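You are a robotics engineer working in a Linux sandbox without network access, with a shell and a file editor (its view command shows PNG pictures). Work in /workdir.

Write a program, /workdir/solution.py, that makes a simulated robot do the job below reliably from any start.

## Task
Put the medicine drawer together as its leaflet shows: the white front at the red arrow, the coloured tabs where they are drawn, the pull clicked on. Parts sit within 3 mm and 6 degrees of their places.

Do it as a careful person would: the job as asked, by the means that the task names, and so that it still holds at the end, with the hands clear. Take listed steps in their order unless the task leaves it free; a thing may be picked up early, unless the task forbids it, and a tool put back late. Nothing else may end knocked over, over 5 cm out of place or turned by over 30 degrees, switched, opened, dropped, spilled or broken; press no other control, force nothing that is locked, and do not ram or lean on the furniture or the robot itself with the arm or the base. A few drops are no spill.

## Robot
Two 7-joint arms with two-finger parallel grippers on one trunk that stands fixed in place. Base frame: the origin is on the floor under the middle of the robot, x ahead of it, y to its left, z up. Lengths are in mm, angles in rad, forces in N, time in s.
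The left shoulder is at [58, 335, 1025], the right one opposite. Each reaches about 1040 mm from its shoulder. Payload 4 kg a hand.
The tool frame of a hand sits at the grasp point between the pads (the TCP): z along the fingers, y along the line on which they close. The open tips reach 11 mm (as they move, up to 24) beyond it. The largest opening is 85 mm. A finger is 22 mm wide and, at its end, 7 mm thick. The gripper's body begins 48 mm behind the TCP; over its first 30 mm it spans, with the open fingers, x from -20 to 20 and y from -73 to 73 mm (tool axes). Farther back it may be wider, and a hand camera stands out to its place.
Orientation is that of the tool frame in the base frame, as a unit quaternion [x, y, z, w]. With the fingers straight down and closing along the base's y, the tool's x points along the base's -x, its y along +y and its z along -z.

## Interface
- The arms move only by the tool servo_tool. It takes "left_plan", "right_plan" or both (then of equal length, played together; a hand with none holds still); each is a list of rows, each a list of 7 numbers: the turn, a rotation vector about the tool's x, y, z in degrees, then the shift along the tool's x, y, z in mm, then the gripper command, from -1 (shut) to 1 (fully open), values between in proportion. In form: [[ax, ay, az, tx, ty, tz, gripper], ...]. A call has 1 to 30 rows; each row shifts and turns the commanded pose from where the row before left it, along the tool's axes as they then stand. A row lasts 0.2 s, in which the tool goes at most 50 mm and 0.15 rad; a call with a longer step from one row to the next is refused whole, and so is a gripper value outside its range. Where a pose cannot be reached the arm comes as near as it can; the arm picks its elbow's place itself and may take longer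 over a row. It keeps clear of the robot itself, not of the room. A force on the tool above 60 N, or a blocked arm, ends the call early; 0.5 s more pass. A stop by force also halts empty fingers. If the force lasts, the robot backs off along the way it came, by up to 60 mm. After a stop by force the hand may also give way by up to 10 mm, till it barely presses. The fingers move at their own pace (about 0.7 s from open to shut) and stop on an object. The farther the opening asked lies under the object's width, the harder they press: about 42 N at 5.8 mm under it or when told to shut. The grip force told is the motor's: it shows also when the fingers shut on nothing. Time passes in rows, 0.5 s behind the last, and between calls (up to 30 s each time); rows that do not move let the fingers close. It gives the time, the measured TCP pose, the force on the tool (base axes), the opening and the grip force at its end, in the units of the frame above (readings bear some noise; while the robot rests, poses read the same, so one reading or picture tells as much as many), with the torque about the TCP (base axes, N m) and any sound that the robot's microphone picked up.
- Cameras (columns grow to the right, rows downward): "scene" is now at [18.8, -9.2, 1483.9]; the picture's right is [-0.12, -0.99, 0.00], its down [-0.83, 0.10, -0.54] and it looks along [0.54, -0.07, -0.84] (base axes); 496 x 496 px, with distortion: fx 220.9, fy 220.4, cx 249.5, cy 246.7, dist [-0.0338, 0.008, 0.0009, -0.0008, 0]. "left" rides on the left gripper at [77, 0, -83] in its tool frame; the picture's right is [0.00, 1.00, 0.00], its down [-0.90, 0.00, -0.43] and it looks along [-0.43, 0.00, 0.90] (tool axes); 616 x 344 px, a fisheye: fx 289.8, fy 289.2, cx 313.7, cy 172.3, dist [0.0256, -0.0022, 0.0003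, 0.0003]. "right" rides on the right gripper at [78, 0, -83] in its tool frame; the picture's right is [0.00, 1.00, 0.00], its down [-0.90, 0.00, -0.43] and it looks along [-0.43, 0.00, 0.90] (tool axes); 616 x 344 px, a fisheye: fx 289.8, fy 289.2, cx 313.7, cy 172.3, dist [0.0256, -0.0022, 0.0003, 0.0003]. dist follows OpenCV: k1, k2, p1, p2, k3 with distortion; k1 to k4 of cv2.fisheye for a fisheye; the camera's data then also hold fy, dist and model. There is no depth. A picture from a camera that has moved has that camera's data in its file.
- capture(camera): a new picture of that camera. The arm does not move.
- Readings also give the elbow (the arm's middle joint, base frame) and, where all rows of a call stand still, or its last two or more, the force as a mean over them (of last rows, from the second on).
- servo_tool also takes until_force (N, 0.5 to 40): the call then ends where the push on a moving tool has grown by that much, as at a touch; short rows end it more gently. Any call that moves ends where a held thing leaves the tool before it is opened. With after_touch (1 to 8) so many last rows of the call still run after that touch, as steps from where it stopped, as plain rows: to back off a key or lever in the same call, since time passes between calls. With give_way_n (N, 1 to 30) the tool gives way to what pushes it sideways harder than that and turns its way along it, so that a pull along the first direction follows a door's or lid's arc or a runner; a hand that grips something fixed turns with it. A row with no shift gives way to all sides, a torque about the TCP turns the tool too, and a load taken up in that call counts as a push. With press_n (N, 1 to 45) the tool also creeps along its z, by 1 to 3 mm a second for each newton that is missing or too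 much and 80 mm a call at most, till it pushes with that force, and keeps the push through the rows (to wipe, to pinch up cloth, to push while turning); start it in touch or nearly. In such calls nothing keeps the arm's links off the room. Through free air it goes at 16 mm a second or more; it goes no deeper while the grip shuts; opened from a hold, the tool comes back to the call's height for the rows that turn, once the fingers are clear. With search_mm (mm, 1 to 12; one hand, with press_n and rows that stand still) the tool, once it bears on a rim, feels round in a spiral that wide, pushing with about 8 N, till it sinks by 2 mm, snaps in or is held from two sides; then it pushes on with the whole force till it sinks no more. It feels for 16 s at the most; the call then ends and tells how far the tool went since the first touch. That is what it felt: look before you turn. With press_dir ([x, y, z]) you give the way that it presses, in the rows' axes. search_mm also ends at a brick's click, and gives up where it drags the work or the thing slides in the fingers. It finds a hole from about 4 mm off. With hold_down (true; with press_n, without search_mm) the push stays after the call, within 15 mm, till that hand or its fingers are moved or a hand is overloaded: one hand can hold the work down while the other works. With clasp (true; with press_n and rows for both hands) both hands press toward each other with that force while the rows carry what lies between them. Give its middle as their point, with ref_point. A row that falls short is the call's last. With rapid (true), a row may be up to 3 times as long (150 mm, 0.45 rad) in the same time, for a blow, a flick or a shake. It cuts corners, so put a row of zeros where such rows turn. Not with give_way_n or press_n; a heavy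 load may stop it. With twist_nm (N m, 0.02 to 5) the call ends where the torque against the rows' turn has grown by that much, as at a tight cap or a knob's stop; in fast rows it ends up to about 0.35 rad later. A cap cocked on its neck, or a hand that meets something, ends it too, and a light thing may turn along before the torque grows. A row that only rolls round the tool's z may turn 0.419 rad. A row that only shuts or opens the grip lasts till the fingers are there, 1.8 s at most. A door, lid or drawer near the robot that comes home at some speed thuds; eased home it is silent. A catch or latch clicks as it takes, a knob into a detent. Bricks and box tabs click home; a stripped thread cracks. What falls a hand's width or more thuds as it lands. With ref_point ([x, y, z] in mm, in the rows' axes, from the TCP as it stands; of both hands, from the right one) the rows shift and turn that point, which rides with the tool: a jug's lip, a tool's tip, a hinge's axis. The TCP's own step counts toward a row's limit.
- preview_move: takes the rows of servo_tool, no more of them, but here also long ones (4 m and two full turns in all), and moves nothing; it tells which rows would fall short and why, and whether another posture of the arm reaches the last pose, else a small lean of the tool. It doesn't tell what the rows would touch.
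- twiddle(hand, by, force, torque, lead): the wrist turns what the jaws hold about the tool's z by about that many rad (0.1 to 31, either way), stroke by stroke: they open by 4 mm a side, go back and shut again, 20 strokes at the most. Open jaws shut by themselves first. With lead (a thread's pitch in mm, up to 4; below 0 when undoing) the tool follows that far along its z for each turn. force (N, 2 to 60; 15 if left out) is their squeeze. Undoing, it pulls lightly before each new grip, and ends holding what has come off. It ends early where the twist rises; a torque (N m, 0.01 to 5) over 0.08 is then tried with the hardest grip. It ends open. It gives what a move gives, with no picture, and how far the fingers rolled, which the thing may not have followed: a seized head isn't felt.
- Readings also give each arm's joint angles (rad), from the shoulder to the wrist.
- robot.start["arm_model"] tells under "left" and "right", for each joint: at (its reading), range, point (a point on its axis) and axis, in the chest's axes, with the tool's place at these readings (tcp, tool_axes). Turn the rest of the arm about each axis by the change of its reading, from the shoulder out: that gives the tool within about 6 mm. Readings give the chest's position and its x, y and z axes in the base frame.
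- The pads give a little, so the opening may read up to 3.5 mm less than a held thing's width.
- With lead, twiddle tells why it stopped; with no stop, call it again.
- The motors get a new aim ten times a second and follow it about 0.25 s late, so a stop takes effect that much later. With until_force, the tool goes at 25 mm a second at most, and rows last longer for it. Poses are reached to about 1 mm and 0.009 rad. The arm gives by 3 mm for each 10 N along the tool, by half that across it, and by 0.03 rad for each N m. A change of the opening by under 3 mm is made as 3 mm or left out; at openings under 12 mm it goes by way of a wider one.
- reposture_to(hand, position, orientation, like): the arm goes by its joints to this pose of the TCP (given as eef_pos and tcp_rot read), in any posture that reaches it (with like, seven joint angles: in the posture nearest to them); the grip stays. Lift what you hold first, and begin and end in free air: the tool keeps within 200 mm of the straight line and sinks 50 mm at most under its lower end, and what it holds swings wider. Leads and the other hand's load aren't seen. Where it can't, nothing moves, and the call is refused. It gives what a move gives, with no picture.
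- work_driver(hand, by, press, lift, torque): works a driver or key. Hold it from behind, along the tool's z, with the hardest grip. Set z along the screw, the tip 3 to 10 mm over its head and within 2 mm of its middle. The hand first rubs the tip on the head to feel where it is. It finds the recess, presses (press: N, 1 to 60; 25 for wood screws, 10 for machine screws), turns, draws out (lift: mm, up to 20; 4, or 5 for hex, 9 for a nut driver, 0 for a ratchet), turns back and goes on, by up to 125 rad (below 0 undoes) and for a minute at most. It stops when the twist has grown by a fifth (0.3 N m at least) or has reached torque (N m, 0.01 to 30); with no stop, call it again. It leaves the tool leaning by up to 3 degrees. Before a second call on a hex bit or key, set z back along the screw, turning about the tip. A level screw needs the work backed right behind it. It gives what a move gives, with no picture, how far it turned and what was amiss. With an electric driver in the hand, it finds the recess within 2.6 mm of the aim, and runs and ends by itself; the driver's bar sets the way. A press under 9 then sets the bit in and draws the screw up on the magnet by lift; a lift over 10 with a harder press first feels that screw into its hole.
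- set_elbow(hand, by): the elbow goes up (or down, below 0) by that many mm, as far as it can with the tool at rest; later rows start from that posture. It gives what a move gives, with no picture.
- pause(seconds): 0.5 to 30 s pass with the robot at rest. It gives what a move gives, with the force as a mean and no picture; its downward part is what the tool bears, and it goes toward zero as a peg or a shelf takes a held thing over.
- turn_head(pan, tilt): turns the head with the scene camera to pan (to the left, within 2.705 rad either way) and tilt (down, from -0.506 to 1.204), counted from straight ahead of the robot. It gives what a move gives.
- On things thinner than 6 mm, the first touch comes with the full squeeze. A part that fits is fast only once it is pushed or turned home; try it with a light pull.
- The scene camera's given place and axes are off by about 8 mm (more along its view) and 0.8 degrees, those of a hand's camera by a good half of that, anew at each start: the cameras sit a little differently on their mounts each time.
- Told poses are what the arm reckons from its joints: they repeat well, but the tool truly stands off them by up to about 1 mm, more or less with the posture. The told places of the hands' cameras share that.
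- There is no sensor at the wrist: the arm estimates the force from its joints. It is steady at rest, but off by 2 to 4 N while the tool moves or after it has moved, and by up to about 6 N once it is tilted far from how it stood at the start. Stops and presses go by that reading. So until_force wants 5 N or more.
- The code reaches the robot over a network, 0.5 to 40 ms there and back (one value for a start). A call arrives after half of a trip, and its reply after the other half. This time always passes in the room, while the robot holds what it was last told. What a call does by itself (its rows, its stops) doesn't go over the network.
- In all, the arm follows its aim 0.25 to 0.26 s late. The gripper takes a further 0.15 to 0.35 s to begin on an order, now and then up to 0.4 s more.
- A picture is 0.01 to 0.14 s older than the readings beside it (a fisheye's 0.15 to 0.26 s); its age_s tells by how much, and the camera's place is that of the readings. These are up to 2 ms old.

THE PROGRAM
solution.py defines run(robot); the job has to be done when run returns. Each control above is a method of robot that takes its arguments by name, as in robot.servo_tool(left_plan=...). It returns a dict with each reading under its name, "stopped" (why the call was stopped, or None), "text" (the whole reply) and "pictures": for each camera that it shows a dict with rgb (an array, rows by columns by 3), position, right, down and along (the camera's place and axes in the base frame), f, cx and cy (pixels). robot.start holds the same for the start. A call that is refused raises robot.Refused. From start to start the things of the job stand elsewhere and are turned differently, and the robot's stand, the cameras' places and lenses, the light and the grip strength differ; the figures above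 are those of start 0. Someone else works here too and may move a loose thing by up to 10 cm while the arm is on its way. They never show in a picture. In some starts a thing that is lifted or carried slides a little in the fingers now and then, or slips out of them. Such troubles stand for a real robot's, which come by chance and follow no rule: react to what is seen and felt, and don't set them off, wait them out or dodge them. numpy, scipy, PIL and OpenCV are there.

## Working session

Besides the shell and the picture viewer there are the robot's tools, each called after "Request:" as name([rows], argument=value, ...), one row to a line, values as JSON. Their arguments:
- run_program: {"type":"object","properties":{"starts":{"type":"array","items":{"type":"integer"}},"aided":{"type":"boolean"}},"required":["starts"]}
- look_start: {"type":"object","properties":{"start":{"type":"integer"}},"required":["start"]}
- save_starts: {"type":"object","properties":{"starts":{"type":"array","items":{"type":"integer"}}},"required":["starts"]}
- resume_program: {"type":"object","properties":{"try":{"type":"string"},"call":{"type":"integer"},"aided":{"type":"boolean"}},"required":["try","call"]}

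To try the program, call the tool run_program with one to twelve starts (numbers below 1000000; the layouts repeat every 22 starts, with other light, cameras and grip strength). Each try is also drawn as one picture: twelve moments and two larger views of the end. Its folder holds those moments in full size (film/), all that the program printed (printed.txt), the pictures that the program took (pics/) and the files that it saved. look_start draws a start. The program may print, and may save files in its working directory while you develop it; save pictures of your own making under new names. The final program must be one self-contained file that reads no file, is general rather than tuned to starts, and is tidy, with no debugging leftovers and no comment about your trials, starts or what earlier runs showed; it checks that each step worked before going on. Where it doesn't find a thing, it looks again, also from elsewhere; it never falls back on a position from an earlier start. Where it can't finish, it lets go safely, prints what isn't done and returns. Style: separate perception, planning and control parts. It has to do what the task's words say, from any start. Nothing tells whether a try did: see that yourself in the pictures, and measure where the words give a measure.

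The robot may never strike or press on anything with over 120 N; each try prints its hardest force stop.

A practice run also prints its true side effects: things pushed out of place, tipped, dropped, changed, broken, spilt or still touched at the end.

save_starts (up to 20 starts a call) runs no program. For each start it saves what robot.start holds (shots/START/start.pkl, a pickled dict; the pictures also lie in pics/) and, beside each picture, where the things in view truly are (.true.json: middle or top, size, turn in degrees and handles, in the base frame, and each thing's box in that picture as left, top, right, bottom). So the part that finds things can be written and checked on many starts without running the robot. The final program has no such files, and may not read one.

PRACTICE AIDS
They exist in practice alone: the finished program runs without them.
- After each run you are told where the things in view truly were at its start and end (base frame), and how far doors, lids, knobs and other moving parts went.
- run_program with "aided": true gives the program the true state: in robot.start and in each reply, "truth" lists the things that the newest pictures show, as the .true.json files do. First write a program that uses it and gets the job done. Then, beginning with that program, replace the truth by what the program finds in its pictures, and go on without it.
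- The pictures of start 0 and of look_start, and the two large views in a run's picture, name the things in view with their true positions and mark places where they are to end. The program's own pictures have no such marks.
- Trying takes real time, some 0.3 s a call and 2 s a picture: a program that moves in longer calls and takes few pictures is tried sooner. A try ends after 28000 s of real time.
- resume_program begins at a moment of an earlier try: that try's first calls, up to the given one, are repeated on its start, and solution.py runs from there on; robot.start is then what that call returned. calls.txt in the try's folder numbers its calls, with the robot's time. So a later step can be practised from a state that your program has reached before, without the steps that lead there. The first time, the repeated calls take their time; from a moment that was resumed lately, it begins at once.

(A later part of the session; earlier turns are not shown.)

```bash
cd /workdir; wc -l src/*; cat src/10_geometry.py src/20_kit.py
```

```text
  144 src/10_geometry.py
   92 src/20_kit.py
  251 src/30_perception.py
  203 src/40_control.py
   30 src/50_plan.py
  205 src/60_task.py
  925 total
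"""Puts the medicine drawer together in the order of its leaflet.

One hand holds a part over its place while both hand cameras measure how it
stands to its grooves; then it is lowered by feel, let go and looked at again.
Lengths are in mm, angles in degrees, poses are 4 x 4 matrices in the base frame.
"""
import cv2
import numpy as np
from scipy.spatial import cKDTree
from scipy.spatial.transform import Rotation

# ----------------------------------------------------------------------------
# Geometry
# ----------------------------------------------------------------------------
X, Y, Z = np.eye(3)


def turn(vector):
    """Rotation matrix of a rotation vector in degrees."""
    return cv2.Rodrigues(np.radians(np.asarray(vector, float)))[0]


def turn_vector(R):
    return np.degrees(Rotation.from_matrix(R).as_rotvec())


def pose(position=(0, 0, 0), R=None):
    T = np.eye(4)
    T[:3, 3] = position
    if R is not None:
        T[:3, :3] = R
    return T


def inverse(T):
    return pose(-T[:3, :3].T @ T[:3, 3], T[:3, :3].T)


def carry(T, points):
    return np.asarray(points, float) @ T[:3, :3].T + T[:3, 3]


def motion(step):
    """Pose of a shift step[:3] and a turn step[3:]."""
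    return pose(step[:3], turn(step[3:]))


def difference(A, B):
    """The step, in the axes of A, that takes pose A to pose B."""
    D = inverse(A) @ B
    return np.r_[D[:3, 3], turn_vector(D[:3, :3])]


def shifted(T, shift):
    return pose(shift) @ T


def turned_about(T, point, vector):
    R = turn(vector)
    return pose(point - R @ point, R) @ T


def unit(v):
    return v / (np.linalg.norm(v, axis=-1, keepdims=True) + 1e-12)


def box(x0, x1, y0, y1, z0, z1):
    return np.sort([[x0, y0, z0], [x1, y1, z1]], axis=0).astype(float)


def hidden_by(boxes, eye, points):
    """Which points have one of the boxes between themselves and the eye."""
    ray = points - eye
    length = np.linalg.norm(ray, axis=1, keepdims=True)
    enter, leave = 0.0, 1 - 0.3 / length
    for axis in range(3):
        along = np.where(np.abs(ray[:, axis]) < 1e-9, 1e-9, ray[:, axis])[:, None]
        a = (boxes[:, 0, axis] - eye[axis]) / along
        b = (boxes[:, 1, axis] - eye[axis]) / along
        enter = np.maximum(enter, np.minimum(a, b))
        leave = np.minimum(leave, np.maximum(a, b))
    return (enter < leave - 1e-6).any(axis=1)


class Shape:
    """A union of boxes, with points sampled along its edges."""

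    def __init__(self, boxes, pitch=2.5):
        self.boxes = np.array(boxes)
        self.low, self.high = self.boxes[:, 0].min(0), self.boxes[:, 1].max(0)
        self.middle = (self.low + self.high) / 2
        pick = np.array(list(np.ndindex(2, 2, 2)))
        self.corners = self.boxes[:, pick, np.arange(3)]
        edges = np.vstack([self._edge(corners, axis, sides, pitch) for corners in self.boxes
                           for axis in range(3) for sides in np.ndindex(2, 2)])
        self.points, self.directions = edges[:, :3], edges[:, 3:]

    def contains(self, points):
        points = points[:, None]
        return ((points > self.boxes[:, 0]) & (points < self.boxes[:, 1])).all(2).any(1)

    def _edge(self, corners, axis, sides, pitch):
        """Samples on one edge of a box, leaving out where it is only a seam."""
        a, b = (axis + 1) % 3, (axis + 2) % 3
        length = corners[1, axis] - corners[0, axis]
        count = int(np.clip(round(length / pitch), 1, 70))
        points = np.zeros((count, 3))
        points[:, axis] = corners[0, axis] + (np.arange(count) + 0.5) * length / count
        points[:, a], points[:, b] = corners[sides[0], a], corners[sides[1], b]
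        nudge = 0.05 * np.eye(3)
        filled = sum(self.contains(points + i * nudge[a] + j * nudge[b]).astype(int)
                     for i in (-1, 1) for j in (-1, 1))
        points = points[filled % 2 == 1]
        return np.c_[points, np.tile(np.eye(3)[axis], (len(points), 1))]


class Body:
    """A shape and where it is believed to be; it moves along with its base."""

    def __init__(self, name, shape, local, base=None):
        self.name, self.shape = name, shape
        self.put(local, base)

    def put(self, local, base=None):
        self.local, self.base = local.copy(), base

    @property
    def T(self):
        return self.base.T @ self.local if self.base else self.local

    @property
    def chain(self):
        """The body itself and all that it rests on."""
        return [self] + (self.base.chain if self.base else [])

    @property
    def middle(self):
        return carry(self.T, self.shape.middle)

    @property
    def corners(self):
        return carry(self.T, self.shape.corners.reshape(-1, 3))


# ----------------------------------------------------------------------------
# The kit: shapes of its pieces and what the leaflet shows
# ----------------------------------------------------------------------------
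# The kit's frame lies on the board under the carcass's middle, x toward the
# drawer's back. A part's frame lies in the middle of its lower edge, x along
# its thickness, y along its length, z up.
FLOOR, RIM = 5.0, 55.0
PLAY = 0.4
GROOVES = ((-100, 4), (-50, 2), (0, 2), (50, 2), (100, 4))     # place, half thickness


def spans(start, end, gaps):
    """What is left of a stretch when grooves (place, half thickness) are cut from it."""
    cuts = [c + s * (half + PLAY) for c, half in gaps for s in (-1, 1)]
    return np.reshape([start, *cuts, end], (-1, 2))


def carcass_boxes():
    boxes = [box(-112, 112, -79, 79, 0, FLOOR)]
    for s in (-1, 1):
        boxes.append(box(-112, 112, s * 74, s * 79, FLOOR, RIM))
        boxes += [box(a, b, s * 70, s * 74, FLOOR, RIM) for a, b in spans(-112, 112, GROOVES)]
    return boxes


def wall_boxes(inward, height):
    """The front or back, with the groove on its inner face."""
    return ([box(-4 * inward, inward, -73.6, 73.6, 0, height)]
            + both_sides(inward, 4 * inward, 2.4, 73.6, 0, height))


def both_sides(x0, x1, y0, y1, z0, z1):
    return [box(x0, x1, y0, y1, z0, z1), box(x0, x1, -y0, -y1, z0, z1)]


def rails(x, y, half_thickness, half_length):
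    inner = half_thickness + 0.5
    return [box(x + s * inner, x + s * (inner + 7), y - half_length, y + half_length, 0, 11)
            for s in (-1, 1)]


def board_boxes():
    """The board with the stands in which the parts wait."""
    boxes = [box(-170, 150, -310, 310, -11, 0), box(-103.8, -96.2, -257, -193, 0, 30)]
    for x, half in ((-130, 4), (-70, 4), (-10, 2), (50, 2), (110, 2)):
        boxes += rails(x, 205, half, 55)
    boxes += [box(-80, 60, -135 + s * 2.5, -135 + s * 9.5, 0, 11) for s in (-1, 1)]
    boxes += [box(x - 1.8, x + 1.8, -217, -183, 0, 22) for x in (-10, 50, 110)]
    return boxes + rails(-20, -268, 1, 20)


CARCASS = Shape(carcass_boxes())
BOARD = Shape(board_boxes(), pitch=4)
BACK = Shape(wall_boxes(-1, 50))
FRONT = Shape(wall_boxes(1, 52) + both_sides(-4, 4, 25, 73.6, 52, 70))
SHORT = Shape([box(-2, 2, -73.6, 73.6, 23, 46)] + both_sides(-2, 2, 2.4, 73.6, 0, 23))
LONG = Shape([box(-2, 2, -98.6, 98.6, 0, 23)]
             + [box(-2, 2, a, b, 23, 46) for a, b in spans(-98.6, 98.6, GROOVES[1:4])])
TAB = Shape([box(-5.4, 5.4, -15, 15, 14, 32), box(-5.4, -2.4, -15, 15, 0, 14),
             box(2.4, 5.4, -15, 15, 0, 14)], pitch=1.5)
PULL = Shape([box(-7.3, -4.4, -31, 31, 0, 38.5), box(4.4, 7.3, -31, 31, 21.5, 38.5),
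              box(-4.4, 4.4, -24.6, 24.6, 21.5, 38.5), box(-27.4, -7.3, -31, 31, 0, 4.2),
              box(-13.3, -10.2, -21.5, 21.5, 4.2, 8.2)]
             + both_sides(-10.2, -7.3, 25.6, 31, 4.2, 25)
             + both_sides(-13.3, -10.2, 21.5, 31, 4.2, 25), pitch=1.5)
PLATE = Shape([box(-1, 1, -25, 25, 0, 36)], pitch=1.5)

LENGTHWISE = turn(90 * Z)
STANDS = {
    "back": (BACK, pose((-70, 205, 0))),
    "front": (FRONT, pose((-130, 205, 0))),
    "long divider": (LONG, pose((-10, -135, 0), LENGTHWISE)),
    "near short divider": (SHORT, pose((-10, 205, 0))),
    "middle short divider": (SHORT, pose((50, 205, 0))),
    "far short divider": (SHORT, pose((110, 205, 0))),
    "blue tab": (TAB, pose((110, -200, 8))),
    "yellow tab": (TAB, pose((50, -200, 8))),
    "red tab": (TAB, pose((-10, -200, 8))),
    "pull": (PULL, pose((-100, -225, 9))),
    "name plate": (PLATE, pose((-20, -268, 0))),
}


def kit_shape():
    """Board, carcass and the parts that stand fast in their stands, as one shape."""
    boxes = [*BOARD.boxes, *CARCASS.boxes]
    for shape, home in STANDS.values():
        if shape is not PULL:
            boxes += list(np.sort(carry(home, shape.boxes), axis=1))
    return Shape(boxes, pitch=5)
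```

```bash
cd /workdir; cat src/30_perception.py src/40_control.py src/50_plan.py
```

```text
# ----------------------------------------------------------------------------
# Perception
# ----------------------------------------------------------------------------
class View:
    """A picture with its lens and its camera's pose."""

    def __init__(self, picture, name, mount=None, hands=()):
        self.name = name
        self.rgb = picture["rgb"].astype(np.float32)
        self.smooth = cv2.GaussianBlur(self.rgb, (0, 0), 0.7)
        axes = np.array([picture["right"], picture["down"], picture["along"]], float).T
        self.told = pose(picture["position"], Rotation.from_matrix(axes).as_matrix())
        self.mount = np.eye(4) if mount is None else mount      # the camera's error on its hand
        self.error = np.eye(4)                                  # the arm's error at this pose
        self.focal = np.array([picture["f"], picture.get("fy", picture["f"])])
        self.centre = np.array([picture["cx"], picture["cy"]])
        self.dist = np.array(picture["dist"], float)
        self.fisheye = picture.get("model") == "fisheye"
        self.hands = list(hands)                                # (boxes, pose) that may hide things

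    @property
    def T(self):
        return self.told @ self.mount @ self.error

    def pixels(self, local):
        """Pixels of points given in the camera's frame."""
        k = self.dist
        xy = local[..., :2]
        if self.fisheye:
            r = np.linalg.norm(xy, axis=-1, keepdims=True) + 1e-9
            t = np.arctan2(r, local[..., 2:])
            t2 = t * t
            xy = xy / r * t * (1 + t2 * (k[0] + t2 * (k[1] + t2 * (k[2] + t2 * k[3]))))
        else:
            xy = xy / np.maximum(local[..., 2:], 1.0)
            r2 = np.minimum((xy * xy).sum(-1, keepdims=True), 4.0)
            tangent = k[[3, 2]]
            xy = (xy * (1 + r2 * (k[0] + r2 * (k[1] + r2 * k[4])))
                  + 2 * xy * (xy @ tangent)[..., None] + r2 * tangent)
        return xy * self.focal + self.centre

    def project(self, points):
        return self.pixels(carry(inverse(self.T), points))

    def inside(self, pixels, margin=5):
        size = np.array(self.rgb.shape[1::-1])
        return ((pixels > margin) & (pixels < size - 1 - margin)).all(-1)

    def sample(self, pixels, image=None):
        """Colours at an array of pixels with two leading axes."""
        pixels = pixels.astype(np.float32)
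        return cv2.remap(self.smooth if image is None else image, pixels[..., 0], pixels[..., 1],
                         cv2.INTER_LINEAR, borderMode=cv2.BORDER_REPLICATE)

    def sees(self, points, bodies=()):
        """Which points lie in the picture and are not hidden by a hand or body."""
        eye = self.T[:3, 3]
        seen = self.inside(self.project(points)) & ((points - eye) @ self.T[:3, 2] > 10)
        for boxes, T in self.hands + [(b.shape.boxes, b.T) for b in bodies]:
            index, back = np.flatnonzero(seen), inverse(T)
            seen[index[hidden_by(boxes, carry(back, eye), carry(back, points[index]))]] = False
        return seen


class Edges:
    """The edge samples of one body that one view shows."""

    def __init__(self, view, body, bodies):
        self.view, self.body = view, body
        seen = view.sees(carry(body.T, body.shape.points), bodies)
        self.points, self.directions = body.shape.points[seen], body.shape.directions[seen]
        self.room = np.full(len(self.points), np.inf)           # pixels to the next edge beside it

    def keep(self, which):
        self.points, self.directions, self.room = self.points[which], self.directions[which], self.room[which]

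    def locate(self):
        """Pixels of the samples, and the edges' normals there."""
        T = inverse(self.view.T) @ self.body.T
        pixels = self.view.pixels(carry(T, self.points))
        along = unit(self.view.pixels(carry(T, self.points + 0.5 * self.directions)) - pixels)
        return pixels, np.c_[-along[:, 1], along[:, 0]]

    def profiles(self, reach):
        """How fast the colour changes across each edge, every half pixel up to reach."""
        pixels, normals = self.locate()
        offsets = np.arange(-reach - 1, reach + 1.01, 0.5)
        line = pixels[:, None] + offsets[:, None] * normals[:, None]
        along = 1.2 * np.c_[normals[:, 1], -normals[:, 0]][:, None]
        colour = sum(self.view.sample(line + s * along) for s in (-1, 0, 1)) / 3
        change = np.linalg.norm(colour[:, 2:] - colour[:, :-2], axis=2)
        return offsets[1:-1], change

    def match(self, reach):
        """Finds in the picture the edge that belongs to each sample."""
        pixels, self.normals = self.locate()
        offsets, change = self.profiles(reach)
        inner = change[:, 1:-1]
        peaks = (inner >= change[:, :-2]) & (inner > change[:, 2:])
        peaks &= np.abs(offsets[1:-1]) <= 0.55 * self.room[:, None]
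        score = peaks * np.sqrt(inner) * np.exp(-(offsets[1:-1] / reach) ** 2)
        i, j = np.arange(len(pixels)), score.argmax(1) + 1
        a, b, c = change[i, j - 1], change[i, j], change[i, j + 1]
        found = score.max(1) > 0
        self.offsets = np.where(found, offsets[j] + 0.25 * (a - c) / np.minimum(a - 2 * b + c, -1e-6), reach)
        self.targets = pixels + self.offsets[:, None] * self.normals
        self.weights = found * np.clip((b - 3) / 12, 0, 1)

    def slopes(self):
        """Misses in pixels, and their slopes by a step of the view, the body or one of its bases."""
        local = carry(inverse(self.view.T) @ self.body.T, self.points)
        pixels = self.view.pixels(local)
        g = np.stack([((self.view.pixels(local + 0.01 * e) - pixels) * self.normals).sum(1) / 0.01
                      for e in np.eye(3)], axis=1)
        slopes = {self.view: -np.c_[g, np.radians(np.cross(local, g))]}
        slopes[self.view.name] = slopes[self.view]
        for body in self.body.chain:
            T = inverse(body.T) @ self.view.T
            along = g @ T[:3, :3].T
            slopes[body] = np.c_[along, np.radians(np.cross(carry(T, local), along))]
        return ((pixels - self.targets) * self.normals).sum(1), slopes


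def visible_edges(view, bodies, wanted=None):
    """Edges of the wanted bodies in a view, without those that blur into a nearer one."""
    sets = [e for e in (Edges(view, body, bodies) for body in bodies) if len(e.points)]
    if not sets:
        return []
    pixels, normals = (np.vstack(v) for v in zip(*(e.locate() for e in sets)))
    depth = np.concatenate([np.linalg.norm(carry(e.body.T, e.points) - view.T[:3, 3], axis=1) for e in sets])
    pairs = cKDTree(pixels).query_pairs(8, output_type="ndarray")
    i, j = np.vstack([pairs, pairs[:, ::-1]]).T
    gap = np.abs(((pixels[i] - pixels[j]) * normals[i]).sum(1))
    beside = (gap > 0.4) & (np.abs((normals[i] * normals[j]).sum(1)) > 0.9)
    blurred = (gap < 2.2) & (depth[j] > depth[i] + 12)
    room = np.full(len(pixels), np.inf)
    np.minimum.at(room, i[beside & ~blurred], gap[beside & ~blurred])
    for e, own in zip(sets, np.split(room, np.cumsum([len(e.points) for e in sets]))):
        e.room = own
        e.keep(own > 2.2)
    return [e for e in sets if len(e.points) and (wanted is None or e.body in wanted)]


class Unknown:
    """A pose that a fit may change in place, held to its first value by a spread."""

    def __init__(self, T, spread):
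        self.T, self.first = T, T.copy()
        self.stiffness = 1 / np.square(np.asarray(spread, float))


ARM_ERROR = (0.8, 0.8, 0.8, 0.2, 0.2, 0.2)
MOUNT_ERROR = (6, 6, 6, 0.6, 0.6, 0.6)
PIXEL_NOISE = 1.5


def fit(views, bodies, free, reaches=(2.5, 2, 1.5), arm_error=ARM_ERROR, mounts=False, wanted=None):
    """Moves the cameras and the free bodies {body: spread} till the edges meet the pictures."""
    unknowns = {body: Unknown(body.local, spread) for body, spread in free.items()}
    for view in views:
        unknowns[view] = Unknown(view.error, arm_error)
        unknowns[view].first = np.eye(4)
        if mounts:
            unknowns[view.name] = Unknown(view.mount, MOUNT_ERROR)
    column = {key: slice(6 * i, 6 * i + 6) for i, key in enumerate(unknowns)}
    size = 6 * len(unknowns)
    for reach in reaches:
        sets = [e for view in views for e in visible_edges(view, bodies, wanted)]
        for e in sets:
            e.match(reach)
        for scale in (reach / 2, reach / 3, reach / 4):
            H, g = np.zeros((size, size)), np.zeros(size)
            for key, unknown in unknowns.items():
                H[column[key], column[key]] = np.diag(unknown.stiffness)
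                g[column[key]] = unknown.stiffness * difference(unknown.first, unknown.T)
            for e in sets:
                miss, slopes = e.slopes()
                J = np.zeros((len(miss), size))
                for key, slope in slopes.items():
                    if key in column:
                        J[:, column[key]] = slope
                weight = e.weights / (1 + (miss / scale) ** 2) / PIXEL_NOISE ** 2
                H += J.T @ (J * weight[:, None])
                g += J.T @ (weight * miss)
            step = -np.linalg.solve(H, g)
            for key, unknown in unknowns.items():
                unknown.T[:] = unknown.T @ motion(step[column[key]])


def support(views, bodies, wanted):
    """The share of the wanted bodies' visible edges that the pictures confirm."""
    hits = [np.zeros(0)]
    for view in views:
        for e in visible_edges(view, bodies, wanted):
            e.match(2)
            hits.append((np.abs(e.offsets) < 0.8) * e.weights)
    hits = np.concatenate(hits)
    return hits.sum() / max(len(hits), 20)


def nudge(mover, views, bodies, wanted, steps):
    """Gives a body or view that one of many small steps which puts the edges on most contrast."""
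    score = np.zeros(len(steps))
    for e in (e for view in views for e in visible_edges(view, bodies, wanted)):
        e.match(1)
        shifts = e.slopes()[1][mover] @ steps.T
        offsets, change = e.profiles(int(min(np.abs(shifts).max(), 60)) + 2)
        index = np.clip(np.rint((shifts - offsets[0]) * 2).astype(int), 0, len(offsets) - 1)
        score += np.take_along_axis(np.sqrt(np.minimum(change, 40)), index, axis=1).sum(0)
    reach = np.abs(steps).max(0) + 1e-9
    score *= 1 - 0.03 * np.square(steps / reach).sum(1)
    T = mover.error if isinstance(mover, View) else mover.local
    T[:] = T @ motion(steps[score.argmax()])


def grid(ranges):
    """All steps with the given (reach, spacing) on some of the six axes."""
    axes = [np.arange(-r[0], r[0] + 1e-6, r[1]) if r else [0.0] for r in map(ranges.get, range(6))]
    return np.stack(np.meshgrid(*axes), axis=-1).reshape(-1, 6)


def plan_picture(view, frame, xs, ys):
    """The view's colours on a grid in the x-y plane of a frame, and where it shows them."""
    points = carry(frame, np.stack(np.meshgrid(xs, ys, [0.0], indexing="ij"), axis=-1)[:, :, 0])
    pixels = view.project(points)
    return view.sample(pixels), view.inside(pixels, 1)


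def find_board(view):
    """The kit's rough pose from the head camera: a green board with a pale carcass on it."""
    cell, best = 6.0, (0.0, None)
    xs, ys = np.arange(-210, 190, cell), np.arange(-350, 350, cell)
    u, v = np.meshgrid(xs, ys, indexing="ij")
    template = ((np.abs(u + 10) < 160) & (np.abs(v) < 310)).astype(np.float32)
    template[(np.abs(u - 15) < 125) & (np.abs(v) < 82)] = 0
    template[(u > -140) & (np.abs(v - 205) < 75)] *= 0.35
    template = (template - template.mean()) / (template.var() * template.size)
    wide_x, wide_y = np.arange(-500, 500, cell), np.arange(-900, 900, cell)
    for height in np.arange(630, 880, 30):
        for yaw in np.arange(-30, 31, 5):
            frame = pose((700, 0, height), turn(yaw * Z))
            colour, shown = plan_picture(view, frame, wide_x, wide_y)
            red, green, _ = np.moveaxis(colour + 1, -1, 0)
            greenness = (np.clip(np.log(green / red) / 0.3, 0, 1) * shown).astype(np.float32)
            scores = cv2.matchTemplate(greenness, template, cv2.TM_CCORR)
            i, j = np.unravel_index(scores.argmax(), scores.shape)
            if scores[i, j] > best[0]:
                best = scores[i, j], frame @ pose((wide_x[i] - xs[0], wide_y[j] - ys[0], 0))
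    return best


# ----------------------------------------------------------------------------
# Control
# ----------------------------------------------------------------------------
OPEN = 85.0
TIP = 24.0                               # how far shut fingers reach beyond the TCP
WRIST = 309.5                            # from the wrist's centre to the TCP
REACH = 731.0                            # from the shoulder to the wrist's centre
CAMERA = np.array([77.5, 0, -83])
CAMERA_SLANT = 25.5


class Trouble(Exception):
    """A step did not work."""


def hand_axes(heading, tilt=0.0):
    """Fingers down, the camera's side toward heading, the fingers swung that way by tilt."""
    return turn(heading * Z) @ turn(-tilt * Y) @ np.diag([1.0, -1.0, -1.0])


def heading_and_swing(R):
    """Splits a hand's axes into a heading and the swing that takes it off the vertical."""
    axis = np.cross(-Z, R[:, 2])
    swing = unit(axis) * np.degrees(np.arctan2(np.linalg.norm(axis), -R[2, 2]))
    side = turn(-swing) @ R[:, 0]
    return np.degrees(np.arctan2(side[1], side[0])), swing


def nearest_angle(angle, near):
    return near + (angle - near + 180) % 360 - 180


def hand_boxes(width, with_camera):
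    """The hand's outline in its tool frame, a little generous."""
    a = width / 2
    ahead = 13.3 * (1 - (width / OPEN) ** 2)
    boxes = (both_sides(-12, 12, a - 0.3, a + 9, ahead - 30, ahead + 12)
             + both_sides(-12, 12, a, a + 16, ahead - 30, ahead + 8)
             + both_sides(-21, 21, max(a - 28, 0), a + 18, -75, ahead - 25)
             + both_sides(-15, 15, a, a + 35, -75, ahead - 31)
             + [box(-16, 16, -70, 70, -100, -50), box(-46, 46, -46, 46, -330, -85)])
    if with_camera:
        boxes.append(box(45, 105, -62, 62, -130, -70))
    return np.array(boxes)


class Arm:
    """One arm, moved along straight lines between poses of its TCP."""

    def __init__(self, rig, name):
        self.rig, self.name = rig, name
        self.side = 1 if name == "left" else -1
        model = rig.readings["arm_model"][name]
        chest = pose(rig.readings["chest position"], np.array(rig.readings["chest axes"], float).T)
        self.shoulder = carry(chest, [*model["point"][0][:2], model["point"][1][2]])
        self.mount = np.eye(4)
        self.opening = OPEN

    def read(self, key):
        return np.array(self.rig.readings[f"{self.name}_{key}"], float)

    @property
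    def T(self):
        return pose(self.read("eef_pos"), Rotation.from_quat(self.read("tcp_rot")).as_matrix())

    @property
    def width(self):
        return float(self.read("width"))

    def to_wrist(self, T):
        return carry(T, -WRIST * Z) - self.shoulder

    def azimuth(self, T):
        x, y, _ = self.to_wrist(T)
        return np.degrees(np.arctan2(y, x))

    def stretch(self, T):
        return np.linalg.norm(self.to_wrist(T))

    def within_reach(self, T, limit=REACH - 6):
        """The pose, leaned about its TCP as little as it takes to be reached."""
        for _ in range(90):
            if self.stretch(T) <= limit:
                break
            axis = unit(np.cross(T[:3, 2], T[:3, 3] - self.shoulder))
            T = turned_about(T, T[:3, 3], 0.5 * axis)
        return T

    def path(self, targets, step):
        """Poses a row apart from here through the targets; the wrist never rolls past its end."""
        poses = [self.T]
        near = self.azimuth(poses[0]) - self.side * np.degrees(self.read("joint angles")[6])
        for target in targets:
            start = poses[-1]
            (h0, s0), (h1, s1) = heading_and_swing(start[:3, :3]), heading_and_swing(target[:3, :3])
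            h0 = nearest_angle(h0, near)
            h1 = nearest_angle(h1, h0)
            if abs(h1 - h0) > 15:
                h1 = nearest_angle(h1, self.azimuth(target))
            shift = target[:3, 3] - start[:3, 3]
            angle = np.hypot(abs(h1 - h0) * 1.1, np.linalg.norm(s1 - s0) * 1.2)
            count = int(max(1, np.ceil(np.linalg.norm(shift) / step), np.ceil(angle / 7)))
            for t in np.arange(1, count + 1) / count:
                R = turn(s0 + t * (s1 - s0)) @ hand_axes(h0 + t * (h1 - h0))
                poses.append(pose(start[:3, 3] + t * shift, R))
            near = h1
        return poses

    def row(self, step=np.zeros(6)):
        return [float(v) for v in (*step[3:], *step[:3], 2 * self.opening / OPEN - 1)]

    def rows(self, targets, step=40.0, rest=0):
        poses = self.path(targets, step)
        return [self.row(difference(a, b)) for a, b in zip(poses, poses[1:])] + [self.row()] * rest

    def move(self, *targets, step=40.0, rest=0, **options):
        """Goes through the targets; returns why it was stopped, if it was."""
        return self.rig.play({self: self.rows(targets, step, rest)}, **options)

    def travel(self, *targets, step=40.0, rest=0):
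        """A move through free air, which has to arrive."""
        for _ in range(3):
            stopped = self.move(*targets, step=step, rest=rest)
            if stopped and "force" in stopped:
                raise Trouble(f"the {self.name} hand was stopped: {stopped}")
            if self.is_at(targets[-1], 4, 2):
                return
            targets = targets[-1:]
        raise Trouble(f"the {self.name} hand does not get to its place")

    def is_at(self, T, distance, angle):
        miss = difference(self.T, T)
        return np.linalg.norm(miss[:3]) < distance and np.linalg.norm(miss[3:]) < angle

    def settle(self, T, close=0.3, tries=2):
        """Gets the hand's readings onto a pose; a small hop gets over the servo's dead band."""
        for _ in range(tries):
            miss = T[:3, 3] - self.T[:3, 3]
            if np.linalg.norm(miss[:2]) < close and self.is_at(T, 0.8, 0.3):
                break
            self.move(shifted(T, 2 * Z), T, step=15)

    def grip(self, opening):
        """Sets the fingers and waits till they stand."""
        self.opening = float(np.clip(opening, 0, OPEN))
        self.rig.play({self: [self.row()] * 2})

    def press(self, direction, force, steps, **options):
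        """Plays steps (in the tool's axes) while pushing along a direction of the base frame."""
        way = [float(v) for v in self.T[:3, :3].T @ direction]
        rows = [self.row(s) for s in steps]
        return self.rig.play({self: rows}, press_n=float(force), press_dir=way, **options)


class Rig:
    """The robot: its two arms, its cameras and its latest readings."""

    def __init__(self, robot):
        self.robot, self.readings = robot, dict(robot.start)
        self.left, self.right = Arm(self, "left"), Arm(self, "right")
        self.arms = (self.left, self.right)
        self.heard = ""

    def other(self, arm):
        return self.right if arm is self.left else self.left

    def call(self, name, **arguments):
        reply = getattr(self.robot, name)(**arguments)
        self.readings.update(reply)
        return reply

    def play(self, plans, **options):
        """Plays the rows {arm: rows} together; returns why they were stopped, if they were."""
        length = max(len(rows) for rows in plans.values())
        plans = {arm: rows + [arm.row()] * (length - len(rows)) for arm, rows in plans.items()}
        for first in range(0, length, 30):
            rows = {f"{arm.name}_plan": rows[first:first + 30] for arm, rows in plans.items()}
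            reply = self.call("servo_tool", **rows, **options)
            self.heard += reply["text"]
            if "left the tool" in str(reply["stopped"]):
                note("DROP at", [a.T[:3, 3] for a in plans])
                raise Trouble("the part slipped out of the fingers")
            if reply["stopped"]:
                return str(reply["stopped"])
        return None

    def travel(self, routes, step=40.0, rest=0):
        """Moves the arms {arm: targets} together through free air."""
        stopped = self.play({arm: arm.rows(targets, step, rest) for arm, targets in routes.items()})
        if stopped and "force" in stopped:
            raise Trouble(f"a hand was stopped: {stopped}")
        for arm, targets in routes.items():
            if not arm.is_at(targets[-1], 4, 2):
                arm.travel(targets[-1], step=step, rest=rest)

    def look(self, arm=None):
        """A view from an arm's camera, or from the head's."""
        name = arm.name if arm else "scene"
        picture = self.call("capture", camera=name)["pictures"][name]
        hands = [(hand_boxes(a.width, a is not arm), a.T) for a in self.arms]
        return View(picture, name, arm.mount if arm else None, hands)


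# ----------------------------------------------------------------------------
# Planning
# ----------------------------------------------------------------------------
def camera_pose(eye, R):
    """The TCP's pose that puts the hand's camera at eye."""
    return pose(eye - R @ CAMERA, R)


def overhead(point, height, heading=0.0):
    """A pose from which the hand's camera looks straight down at a point."""
    return camera_pose(point + height * Z, hand_axes(heading, CAMERA_SLANT))


def watching(point, across, along, scale=1.0):
    """A pose for the idle hand to watch a point: off to one side (across) and one end (along)."""
    heading = np.degrees(np.arctan2(-along[1], -along[0]))
    R = turn(20 * np.cross(Z, across)) @ hand_axes(heading, 38)
    return camera_pose(point + scale * (140 * across + 60 * along + 165 * Z), R)


def face_grasp(along, height, tilt, side):
    """The TCP in a part's frame when the fingers pinch its faces, the wrist toward side."""
    return pose((0, side * along, height), hand_axes(-90 * side, tilt))


def tip_grasp(along, height, tilt, side):
    T = face_grasp(along, height, tilt, side)
    return T @ pose(-TIP * Z)
```

```bash
cd /workdir; cat src/60_task.py dev/hooks.py dev/lib.py dev/v.py dev/build.sh dev/resume.sh dev/t2.py dev/kin.py
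```

```text
# ----------------------------------------------------------------------------
# The job
# ----------------------------------------------------------------------------
FLAT = 0.01
ON_BOARD = (3, 3, FLAT, FLAT, FLAT, 2)
IN_STAND = (0.5, 3, 0.3, 0.2, 2, 0.4)
IN_HAND = (1.0, 2, 2, 2, 0.4, 0.4)
SHAKE = grid({0: (4, 0.5), 1: (4, 0.5), 2: (2, 1)})
SEATED = (0.3, 0.3, 0.15, 0.1, 0.4, 0.2)


class Job:
    def __init__(self, robot):
        self.rig = Rig(robot)
        self.parts = {}
        self.board = self.carcass = None

    @property
    def bodies(self):
        return [self.board, self.carcass, *self.parts.values()]

    def on(self, base):
        return [body for body in self.bodies if base in body.chain]

    def parked(self, arm):
        T = pose((470, arm.side * 430, 1030), hand_axes(-45 * arm.side, 25))
        return T

    def survey(self):
        rig = self.rig
        rig.travel({arm: [self.parked(arm)] for arm in rig.arms})
        rig.call("turn_head", pan=0.0, tilt=0.85)
        view = rig.look()
        score, T = find_board(view)
        kit = Body("kit", kit_shape(), T)
        fit([view], [kit], {kit: (30, 30, 30, FLAT, FLAT, 5)}, (5, 4, 3, 2), (3, 3, 3, 0.3, 0.3, 0.3))
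        note("board", score, kit.T[:3, 3])
        views = []
        stations = [((-70, 160, 0), 340, 0), ((-70, 140, 0), 270, -90)]
        for k, ((x, y, z), height, heading) in enumerate(stations):
            rig.travel({arm: [arm.within_reach(overhead(carry(kit.T, (x, arm.side * y, z)), height, arm.side * heading))]
                        for arm in rig.arms}, rest=2)
            for arm in rig.arms:
                view = rig.look(arm)
                reach = 36 if k == 0 else 14
                nudge(view, [view], [kit], [kit], grid({0: (reach, 2), 1: (reach, 2), 2: (reach / 2, reach / 4), 5: (1.5, 1.5) if k == 0 else None}))
                fit([view], [kit], {}, (5, 4, 3, 2), (30, 30, 30, 2, 2, 2))
                note("view", arm.name, difference(np.eye(4), view.error), support([view], [kit], [kit]))
                views.append(view)
            fit(views, [kit], {kit: (30, 30, 30, FLAT, FLAT, 5)}, (2, 2), mounts=True)
        note("kit", difference(np.eye(4), kit.T), [difference(np.eye(4), a.mount) for a in rig.arms])
        self.board = Body("board", BOARD, kit.T)
        self.carcass = Body("carcass", CARCASS, kit.T)
        self.parts = {name: Body(name, shape, home, self.board) for name, (shape, home) in STANDS.items()}
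        note("supports", [support(views, self.bodies, [b]) for b in self.bodies])
        show("survey", views, self.bodies)

    def raised(self, arm, T, height):
        return arm.within_reach(shifted(T, max(0, self.board.T[2, 3] + height - T[2, 3]) * Z))

    def pick(self, arm, part, grasp, thickness):
        rig, other = self.rig, self.rig.other(arm)
        arm.opening = thickness + 22
        above = self.raised(arm, part.T @ grasp, 125)
        rig.travel({arm: [self.raised(arm, arm.T, 150), self.raised(arm, above, 150), above],
                    other: [self.raised(other, other.T, 150), self.parked(other)]}, rest=2)
        view = rig.look(arm)
        nudge(view, [view], self.bodies, self.on(self.board), SHAKE)
        fit([view], self.bodies, {part: IN_STAND}, wanted=self.on(self.board))
        show("pick", [view], self.bodies)
        seen = view.told @ view.mount @ inverse(view.T)
        T = part.T @ grasp
        T[:3, 3] = carry(seen, T[:3, 3])
        sup = support([view], self.bodies, [part])
        note("PICK", part.name, sup, difference(STANDS[part.name][1], part.local), T[:3, 3] - (part.T @ grasp)[:3, 3])
        if sup < 0.5:
            raise Trouble(f"the {part.name} is not in its stand")
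        foot = part.T[:3, 3]
        while arm.stretch(shifted(T, 12 * Z)) > REACH:
            T = turned_about(T, foot, -0.25 * Y)
        arm.move(arm.within_reach(shifted(T, 28 * Z), REACH))
        stopped = arm.move(T, until_force=10)
        arm.settle(T, 0.5, 1)
        arm.grip(0)
        note("gripped", stopped, arm.width, arm.read("grasp_force"), arm.read("ft_force"), difference(T, arm.T), arm.stretch(T))
        stopped = arm.move(shifted(T, 18 * Z), until_force=20)
        note("lifted", stopped, arm.width, arm.read("ft_force"))

    def lock(self, views):
        drawer = self.on(self.carcass)
        for view in views:
            nudge(view, [view], self.bodies, drawer, SHAKE)
        fit(views, self.bodies, {self.carcass: ON_BOARD}, wanted=drawer)
        return drawer

    def measure(self, arm, part, grasp, base):
        rig = self.rig
        views = [rig.look(arm), rig.look(rig.other(arm))]
        part.put(arm.T @ inverse(grasp))
        expected = part.T.copy()
        drawer = self.lock(views)
        nudge(part, views, self.bodies, [part], grid({0: (2, 0.5), 1: (8, 0.5), 2: (8, 0.5), 3: (6, 1)}))
        free = {**dict.fromkeys(drawer, SEATED), part: IN_HAND, self.carcass: ON_BOARD}
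        fit(views, self.bodies, free, (2, 1.5), wanted=drawer + [part])
        note("measure", [support([v], self.bodies, [part]) for v in views], difference(expected, part.T), "carcass", [support([v], self.bodies, drawer) for v in views], difference(np.eye(4), self.carcass.T)[[0, 1, 5]])
        show("hover", views, self.bodies)
        return inverse(part.T) @ arm.T

    def insert(self, arm, part, grasp, base, local, depth, watch, thickness, short=0.0, click=False):
        rig, other = self.rig, self.rig.other(arm)

        def place(height=0.0):
            return shifted(base.T @ local, height * Z)
        hover = place(depth + 5) @ grasp
        rig.heard = ""
        height = 85 + grasp[2, 3]
        other.opening = 0
        note("carry from", arm.T[:3, 3], "to", hover[:3, 3])
        arm.travel(self.raised(arm, arm.T, height), rest=1)
        rig.travel({arm: [self.raised(arm, hover, height), hover], other: [other.within_reach(watch)]}, step=30, rest=2)
        if arm.width < thickness - 1.5:
            raise Trouble(f"the {part.name} fell")
        for attempt in range(4):
            for _ in range(3):
                grasp = self.measure(arm, part, grasp, base)
                miss = difference(place(depth + 2), part.T)
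                entry = place(depth + 2) @ grasp
                arm.settle(entry)
                note("miss", miss, "settled", difference(place(depth + 2), arm.T @ inverse(grasp)), arm.stretch(entry))
                if np.abs(miss[[0, 1]]).max() < 2.0 and np.abs(miss[3:]).max() < 1.5:
                    break
            stopped = arm.move(shifted(entry, -7 * Z), step=1.0, until_force=6)
            note("enter", bool(stopped), difference(place(depth), arm.T @ inverse(grasp)), arm.read("ft_force"))
            if not stopped:
                stopped = arm.move(shifted(entry, -(depth + 2 + (-short if short else 3)) * Z), until_force=10)
                gap = difference(place(), arm.T @ inverse(grasp))
                note("down", bool(stopped), gap, arm.read("ft_force"), arm.read("moment"))
                if click:
                    for force in (15, 25, 35, 45):
                        if "snap" in rig.heard:
                            break
                        arm.press(-Z, force, [np.zeros(6)] * 8)
                        gap = difference(place(), arm.T @ inverse(grasp))
                        note("press", force, gap, arm.read("ft_force"))
                if gap[2] < 3 + short:
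                    break
            arm.move(shifted(entry, 2 * Z), rest=1)
        arm.grip(thickness + 9)
        part.put(local, base)
        arm.move(arm.within_reach(shifted(arm.T, 30 * Z), REACH), step=15, rest=2)
        views = [rig.look(arm), rig.look(other)]
        drawer = self.lock(views)
        nudge(part, views, self.bodies, [part], grid({2: (3, 0.5), 1: (2, 1)}))
        fit(views, self.bodies, {part: (0.5, 0.5, 2, 1, 1, 0.5), self.carcass: ON_BOARD}, wanted=drawer)
        show("done", views, self.bodies)
        note("SEATED", difference(local, part.local), support(views, self.bodies, [part]))
        checkpoint(self)

    def assemble(self):
        rig, P, C = self.rig, self.parts, self.carcass

        def fit_in(name, arm, base, local, depth, grasp, thickness, **k):
            if P[name].base is not self.board:
                return
            kx, ky = C.T[:3, 0], C.T[:3, 1]
            point = shifted(base.T @ local, (depth + 10) * Z)[:3, 3]
            if P[name].shape is LONG:
                watch = watching(point, ky, -kx, 1.15)
            else:
                watch = watching(point, -kx, -arm.side * ky)
            if C not in base.chain:
                return
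            try:
                self.pick(arm, P[name], grasp, thickness)
                self.insert(arm, P[name], grasp, base, local, depth, watch, thickness, **k)
            except Trouble as trouble:
                print(trouble)
                note("TROUBLE", trouble)
                P[name].put(pose((0, 0, 0)))
                for y, height, heading in ((160, 340, 0), (140, 270, -90)):
                    rig.left.opening = rig.right.opening = OPEN
                    rig.travel({a: [self.raised(a, a.T, 170), a.within_reach(overhead(carry(C.T, (-70, a.side * y, 0)), height, a.side * heading))]
                                for a in rig.arms}, rest=2)
                    show("lost", [rig.look(a) for a in rig.arms], self.bodies)

        L, R = rig.left, rig.right
        arm = L if C.T[1, 3] > 0 else R
        fit_in("back", arm, C, pose((100, 0, FLOOR)), 50, face_grasp(25, 55, 50, arm.side), 8)
        fit_in("front", L, C, pose((-100, 0, FLOOR)), 50, face_grasp(0, 58, 25, 1), 8)
        fit_in("long divider", R, C, pose((0, 0, FLOOR), LENGTHWISE), 50, face_grasp(-15, 52, 25, 1), 4)
        fit_in("near short divider", L, C, pose((50, 0, FLOOR)), 50, face_grasp(32, 52, 35, 1), 4)
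        fit_in("middle short divider", L, C, pose((0, 0, FLOOR)), 50, face_grasp(32, 52, 30, 1), 4)
        fit_in("far short divider", L, C, pose((-50, 0, FLOOR)), 50, face_grasp(32, 52, 22, 1), 4)
        fit_in("red tab", R, P["far short divider"], pose((0, 36, 32)), 14, tip_grasp(0, 20, 25, -1), 10.8)
        fit_in("yellow tab", R, P["middle short divider"], pose((0, -36, 32)), 14, tip_grasp(0, 20, 25, -1), 10.8)
        fit_in("blue tab", R, P["near short divider"], pose((0, 36, 32)), 14, tip_grasp(0, 21, 40, -1), 10.8)
        fit_in("pull", R, P["front"], pose((0, 0, 30.6)), 18, tip_grasp(0, 25, 15, -1), 14.6, click=True)
        fit_in("name plate", R, P["pull"], pose((-8.75, 0, 4.2)), 21, tip_grasp(0, 28, 5, -1), 2, short=9)


def run(robot):
    job = Job(robot)
    if not restore(job):
        job.survey()
    job.assemble()


# ---- dev hooks
import pickle as _pk, traceback as _tb
np.set_printoptions(precision=2, suppress=True, linewidth=220, legacy='1.25')
_st = {'n': 0, 'rig': None, 'calls': 0}
def _fmt(a):
    if isinstance(a, (float, np.floating)): return '%.2f' % a
    if isinstance(a, (list, tuple)): return '[' + ' '.join(_fmt(b) for b in a) + ']'
    if isinstance(a, np.ndarray): return _fmt([float(b) for b in a.ravel()]) if a.ndim else '%.2f' % a
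    return str(a)[:int(300)]
def note(*a):
    with open('log.txt', 'a') as f: print('%6.1f' % (_st['rig'].readings['clock'] if _st['rig'] else 0), *[_fmt(b) for b in a], file=f)
def overlay(view, bodies, s=2):
    im = np.clip((view.rgb[..., ::-1] / 255) ** 0.85 * 255, 0, 255).astype(np.uint8)
    im = cv2.resize(im, None, fx=s, fy=s, interpolation=cv2.INTER_CUBIC)
    for e in visible_edges(view, bodies):
        e.match(2); px, _ = e.locate()
        for p, o, w in zip((px + 0.5) * s - 0.5, e.offsets, e.weights):
            cv2.circle(im, (int(p[0] * 8), int(p[1] * 8)), 5, (255, 0, 255) if abs(o) < 0.8 and w > 0.2 else (0, 0, 255), -1, cv2.LINE_AA, 3)
    return im
def show(tag, views, bodies):
    _st['n'] += 1
    rec = dict(views=[{k: (v.astype(np.uint8) if k == 'rgb' else v) for k, v in w.__dict__.items() if k != 'smooth'} for w in views], bodies={b.name: b.T for b in bodies})
    _pk.dump(rec, open('v%03d_%s.pkl' % (_st['n'], tag), 'wb')); note('  [v%03d_%s]' % (_st['n'], tag))
_init = Rig.__init__
def _init2(self, robot):
    if _STATE: robot.start.setdefault('arm_model', _STATE['arm_model'])
    _init(self, robot); _st['rig'] = self
Rig.__init__ = _init2
_call = Rig.call
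def _call2(self, name, **k):
    r = _call(self, name, **k); _st['calls'] += 1
    odd = [l for l in r['text'].split('\n') if l.strip() != 'taken' and not any(l.startswith(p) for p in ('clock', 'left_', 'right_', 'chest', 'head', 'pictures', 'left joints', 'right joints', 'capture taken'))]
    if odd: note('    >', name, ' | '.join(odd))
    return r
Rig.call = _call2
_run = run
def run(robot):
    try: _run(robot)
    except Exception: note(_tb.format_exc()[-300:]); print(_tb.format_exc()[-250:])
_STATE = None
def checkpoint(job):
    rec = dict(bodies={b.name: (b.local.tolist(), b.base.name if b.base else None) for b in job.bodies}, mounts=[a.mount.tolist() for a in job.rig.arms], openings=[a.opening for a in job.rig.arms], shoulders=[a.shoulder.tolist() for a in job.rig.arms], arm_model=job.rig.readings['arm_model'], extra=getattr(job, 'places', None))
    _pk.dump(rec, open('state_%d.pkl' % _st['calls'], 'wb')); note('checkpoint at call', _st['calls'])
def restore(job):
    if _STATE is None: return False
    shapes = {'board': BOARD, 'carcass': CARCASS, **{n: s[0] for n, s in STANDS.items()}}
    B = {n: Body(n, shapes[n], np.array(l)) for n, (l, b) in _STATE['bodies'].items()}
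    for n, (l, b) in _STATE['bodies'].items(): B[n].base = B.get(b)
    job.board, job.carcass = B.pop('board'), B.pop('carcass'); job.parts = B
    if _STATE['extra']: job.places = _STATE['extra']
    for a, m, o in zip(job.rig.arms, _STATE['mounts'], _STATE['openings']): a.mount[:] = m; a.opening = o
    return True
import sys, glob, pickle, os
sys.path.insert(0,'/workdir')
src=''.join(open(f).read() for f in sorted(glob.glob('/workdir/src/*.py')))+open('/workdir/dev/hooks.py').read()
exec(compile(src,'sol','exec'))
def load(path):
    rec=pickle.load(open(path,'rb'))
    views=[]
    for d in rec['views']:
        v=View.__new__(View); v.__dict__.update(d); v.rgb=v.rgb.astype(np.float32); v.smooth=cv2.GaussianBlur(v.rgb,(0,0),0.7); views.append(v)
    shapes={'board':BOARD,'carcass':CARCASS,'kit':None}
    bodies={}
    for n,T in rec['bodies'].items():
        sh=shapes.get(n) or (kit_shape() if n=='kit' else STANDS[n][0])
        bodies[n]=Body(n,sh,T)
    return views,bodies
def lastrun(k=-1):
    return sorted(glob.glob('/workdir/runs/*'))[k]
fmt=_fmt
# usage: v.py out.png run pkl-prefix[:viewidx[:x0,y0,x1,y1[:scale[:raw]]]] ...
from lib import *
out=sys.argv[1]; run_=glob.glob('/workdir/runs/'+sys.argv[2]+'*')[0]
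ims=[]
for a in sys.argv[3:]:
    p=a.split(':')
    views,bodies=load(glob.glob(run_+'/v%03d*'%int(p[0]))[0])
    idx=range(len(views)) if len(p)<2 or p[1]=='' else [int(p[1])]
    for i in idx:
        s=float(p[3]) if len(p)>3 and p[3] else (2 if len(p)<3 else 4)
        im=overlay(views[i],[] if len(p)>4 else list(bodies.values()),s)
        if len(p)>2 and p[2]:
            x0,y0,x1,y1=[int(int(v)*s) for v in p[2].split(',')]; im=im[y0:y1,x0:x1]
        ims.append(im)
W=1300; rows=[];cur=[];w=0
for im in ims:
    if cur and w+im.shape[1]>W: rows.append(cur);cur=[];w=0
    cur.append(im);w+=im.shape[1]
rows.append(cur)
W=max(sum(i.shape[1] for i in r) for r in rows)
o=[]
for r in rows:
    h=max(i.shape[0] for i in r); c=np.zeros((h,W,3),np.uint8);x=0
    for i in r: c[:i.shape[0],x:x+i.shape[1]]=i;x+=i.shape[1]
    o.append(c)
cv2.imwrite(out,np.vstack(o))
#!/bin/bash
cd /workdir; cat src/*.py dev/hooks.py "$@" > solution.py; python3 -m py_compile solution.py
#!/bin/bash
# resume.sh RUN CALL [extra files]
cd /workdir; f=$(ls runs/$1*/state_$2.pkl | head -1)
python3 -c "
import pickle,numpy as np
np.set_printoptions(legacy='1.25',precision=10)
print('from numpy import array\n_STATE =',pickle.load(open('$f','rb')));print('_st[\"calls\"] = $2')" > /tmp/state.py
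shift; shift; dev/build.sh /tmp/state.py "$@"
from lib import *
for n,T,q,E in pickle.load(open('../runs/018_start0/joints.pkl','rb')):
    s=1 if n=='left' else -1
    S=np.array([60,330*s,1025.]); W=carry(T,-WRIST*Z); d=W-S; L=np.linalg.norm(d); a=d/L
    up=unit(Z-a*a[2]); out=np.cross(up,a)*s; e=E-S; e=e-a*(e@a)
    f=unit(W-E); z=T[:3,2]; p=unit(f-z*(f@z))
    print(n[0],'swivel %5.0f'%np.degrees(np.arctan2(e@out,e@up)),'L %.0f'%L,'az %4.0f'%np.degrees(np.arctan2(d[1],d[0])),'q5-7',np.degrees(q[4:]).round(),'q6 %.0f'%np.degrees(np.arccos(f@z)),'q7 %.0f'%np.degrees(np.arctan2(-p@T[:3,1],p@T[:3,0])))
def rot_about(a,t):
    K=np.array([[0,-a[2],a[1]],[a[2],0,-a[0]],[-a[1],a[0],0]])
    return np.eye(3)+np.sin(t)*K+(1-np.cos(t))*K@K
class Kin:
    def __init__(s,start,side):
        m=start['arm_model'][side]
        C=np.array(start['chest axes'],float).T; c=np.array(start['chest position'],float)
        s.at=np.array(m['at']); s.lo,s.hi=np.array(m['range']).T
        s.pt=np.array(m['point'])@C.T+c; s.ax=np.array(m['axis'])@C.T; s.ax/=np.linalg.norm(s.ax,axis=1,keepdims=True)
        s.tcp=C@np.array(m['tcp'])+c; s.T=Rot.from_matrix(C@np.array(m['tool_axes']).T).as_matrix()
    def fk(s,q):
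        R=np.eye(3); t=np.zeros(3); pts=[]; axs=[]
        for i in range(7):
            pts.append(R@s.pt[i]+t); axs.append(R@s.ax[i])
            Ri=rot_about(s.ax[i],q[i]-s.at[i]); t=t+R@(s.pt[i]-Ri@s.pt[i]); R=R@Ri
        return R@s.tcp+t,R@s.T,np.array(pts),np.array(axs)
    def ik(s,p,R,q,pref=None,it=60,margin=0.05):
        q=np.array(q,float); Rm=R.as_matrix()
        for k in range(it):
            t,T,pts,axs=s.fk(q)
            e=np.r_[(p-t)/300,Rot.from_matrix(Rm@T.T).as_rotvec()]
            J=np.vstack([np.cross(axs,t-pts).T/300,axs.T])
            Ji=J.T@np.linalg.inv(J@J.T+1e-3*np.eye(6)); dq=Ji@e
            if pref is not None and k<it//2: dq+=0.2*(np.eye(7)-Ji@J)@(pref-q)
            elif np.linalg.norm(e)<1e-4: break
            q=np.clip(q+dq*min(1,0.4/np.abs(dq).max()),s.lo+margin,s.hi-margin)
        return q,np.linalg.norm(e)*300
```

View /workdir/start0/pics/000_scene.png

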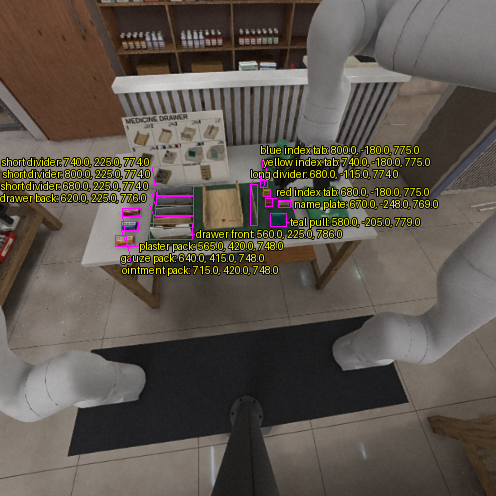

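```bash
cd /workdir/dev; ls ../runs/016_start5 ../runs/016_start8 ../runs/016_start3 | tr '\n' ' '; echo; ls ../pics ../runs/005_start0 ../runs/007_start4 | head -50 | tr '\n' ' '; python3 v.py /tmp/a.png 016_start5 1:0::2:r 1:1::2:r; nproc; free -g
```

```text
../runs/016_start3: calls.txt film.png log.txt printed.txt solution.py state_106.pkl state_125.pkl state_143.pkl state_164.pkl state_182.pkl state_206.pkl state_30.pkl state_49.pkl state_68.pkl state_87.pkl v001_survey.pkl v002_pick.pkl v003_hover.pkl v004_hover.pkl v005_done.pkl v006_pick.pkl v007_hover.pkl v008_done.pkl v009_pick.pkl v010_hover.pkl v011_done.pkl v012_pick.pkl v013_hover.pkl v014_done.pkl v015_pick.pkl v016_hover.pkl v017_done.pkl v018_pick.pkl v019_hover.pkl v020_done.pkl v021_pick.pkl v022_hover.pkl v023_done.pkl v024_pick.pkl v025_hover.pkl v026_hover.pkl v027_done.pkl v028_pick.pkl v029_hover.pkl v030_done.pkl v031_pick.pkl v032_hover.pkl v033_hover.pkl v034_done.pkl v035_pick.pkl v036_lost.pkl v037_lost.pkl  ../runs/016_start5: calls.txt film.png log.txt printed.txt solution.py state_111.pkl state_130.pkl state_151.pkl state_170.pkl state_193.pkl state_28.pkl state_47.pkl state_70.pkl state_88.pkl v001_survey.pkl v002_pick.pkl v003_hover.pkl v004_done.pkl v005_pick.pkl v006_hover.pkl v007_done.pkl v008_pick.pkl v009_hover.pkl v010_hover.pkl v011_done.pkl v012_pick.pkl v013_hover.pkl v014_done.pkl v015_pick.pkl v016_hover.pkl v017_hover.pkl v018_done.pkl v019_pick.pkl v020_hover.pkl v021_done.pkl v022_pick.pkl v023_hover.pkl v024_hover.pkl v025_done.pkl v026_pick.pkl v027_hover.pkl v028_done.pkl v029_pick.pkl v030_hover.pkl v031_hover.pkl v032_done.pkl v033_pick.pkl v034_lost.pkl v035_lost.pkl  ../runs/016_start8: calls.txt film.png log.txt printed.txt solution.py state_101.pkl state_120.pkl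 state_139.pkl state_157.pkl state_28.pkl state_47.pkl state_66.pkl v001_survey.pkl v002_pick.pkl v003_hover.pkl v004_done.pkl v005_pick.pkl v006_hover.pkl v007_done.pkl v008_pick.pkl v009_hover.pkl v010_done.pkl v011_pick.pkl v012_lost.pkl v013_lost.pkl v014_pick.pkl v015_hover.pkl v016_done.pkl v017_pick.pkl v018_hover.pkl v019_done.pkl v020_pick.pkl v021_hover.pkl v022_done.pkl v023_pick.pkl v024_hover.pkl v025_done.pkl v026_pick.pkl v027_lost.pkl v028_lost.pkl 
../pics: a.png all.png b.png  ../runs/005_start0: calls.txt film.png printed.txt solution.py  ../runs/007_start4: calls.txt film.png out.pkl printed.txt solution.py 2
               total        used        free      shared  buff/cache   available
Mem:               3           0           3           0           0           3
Swap:              0           0           0
```

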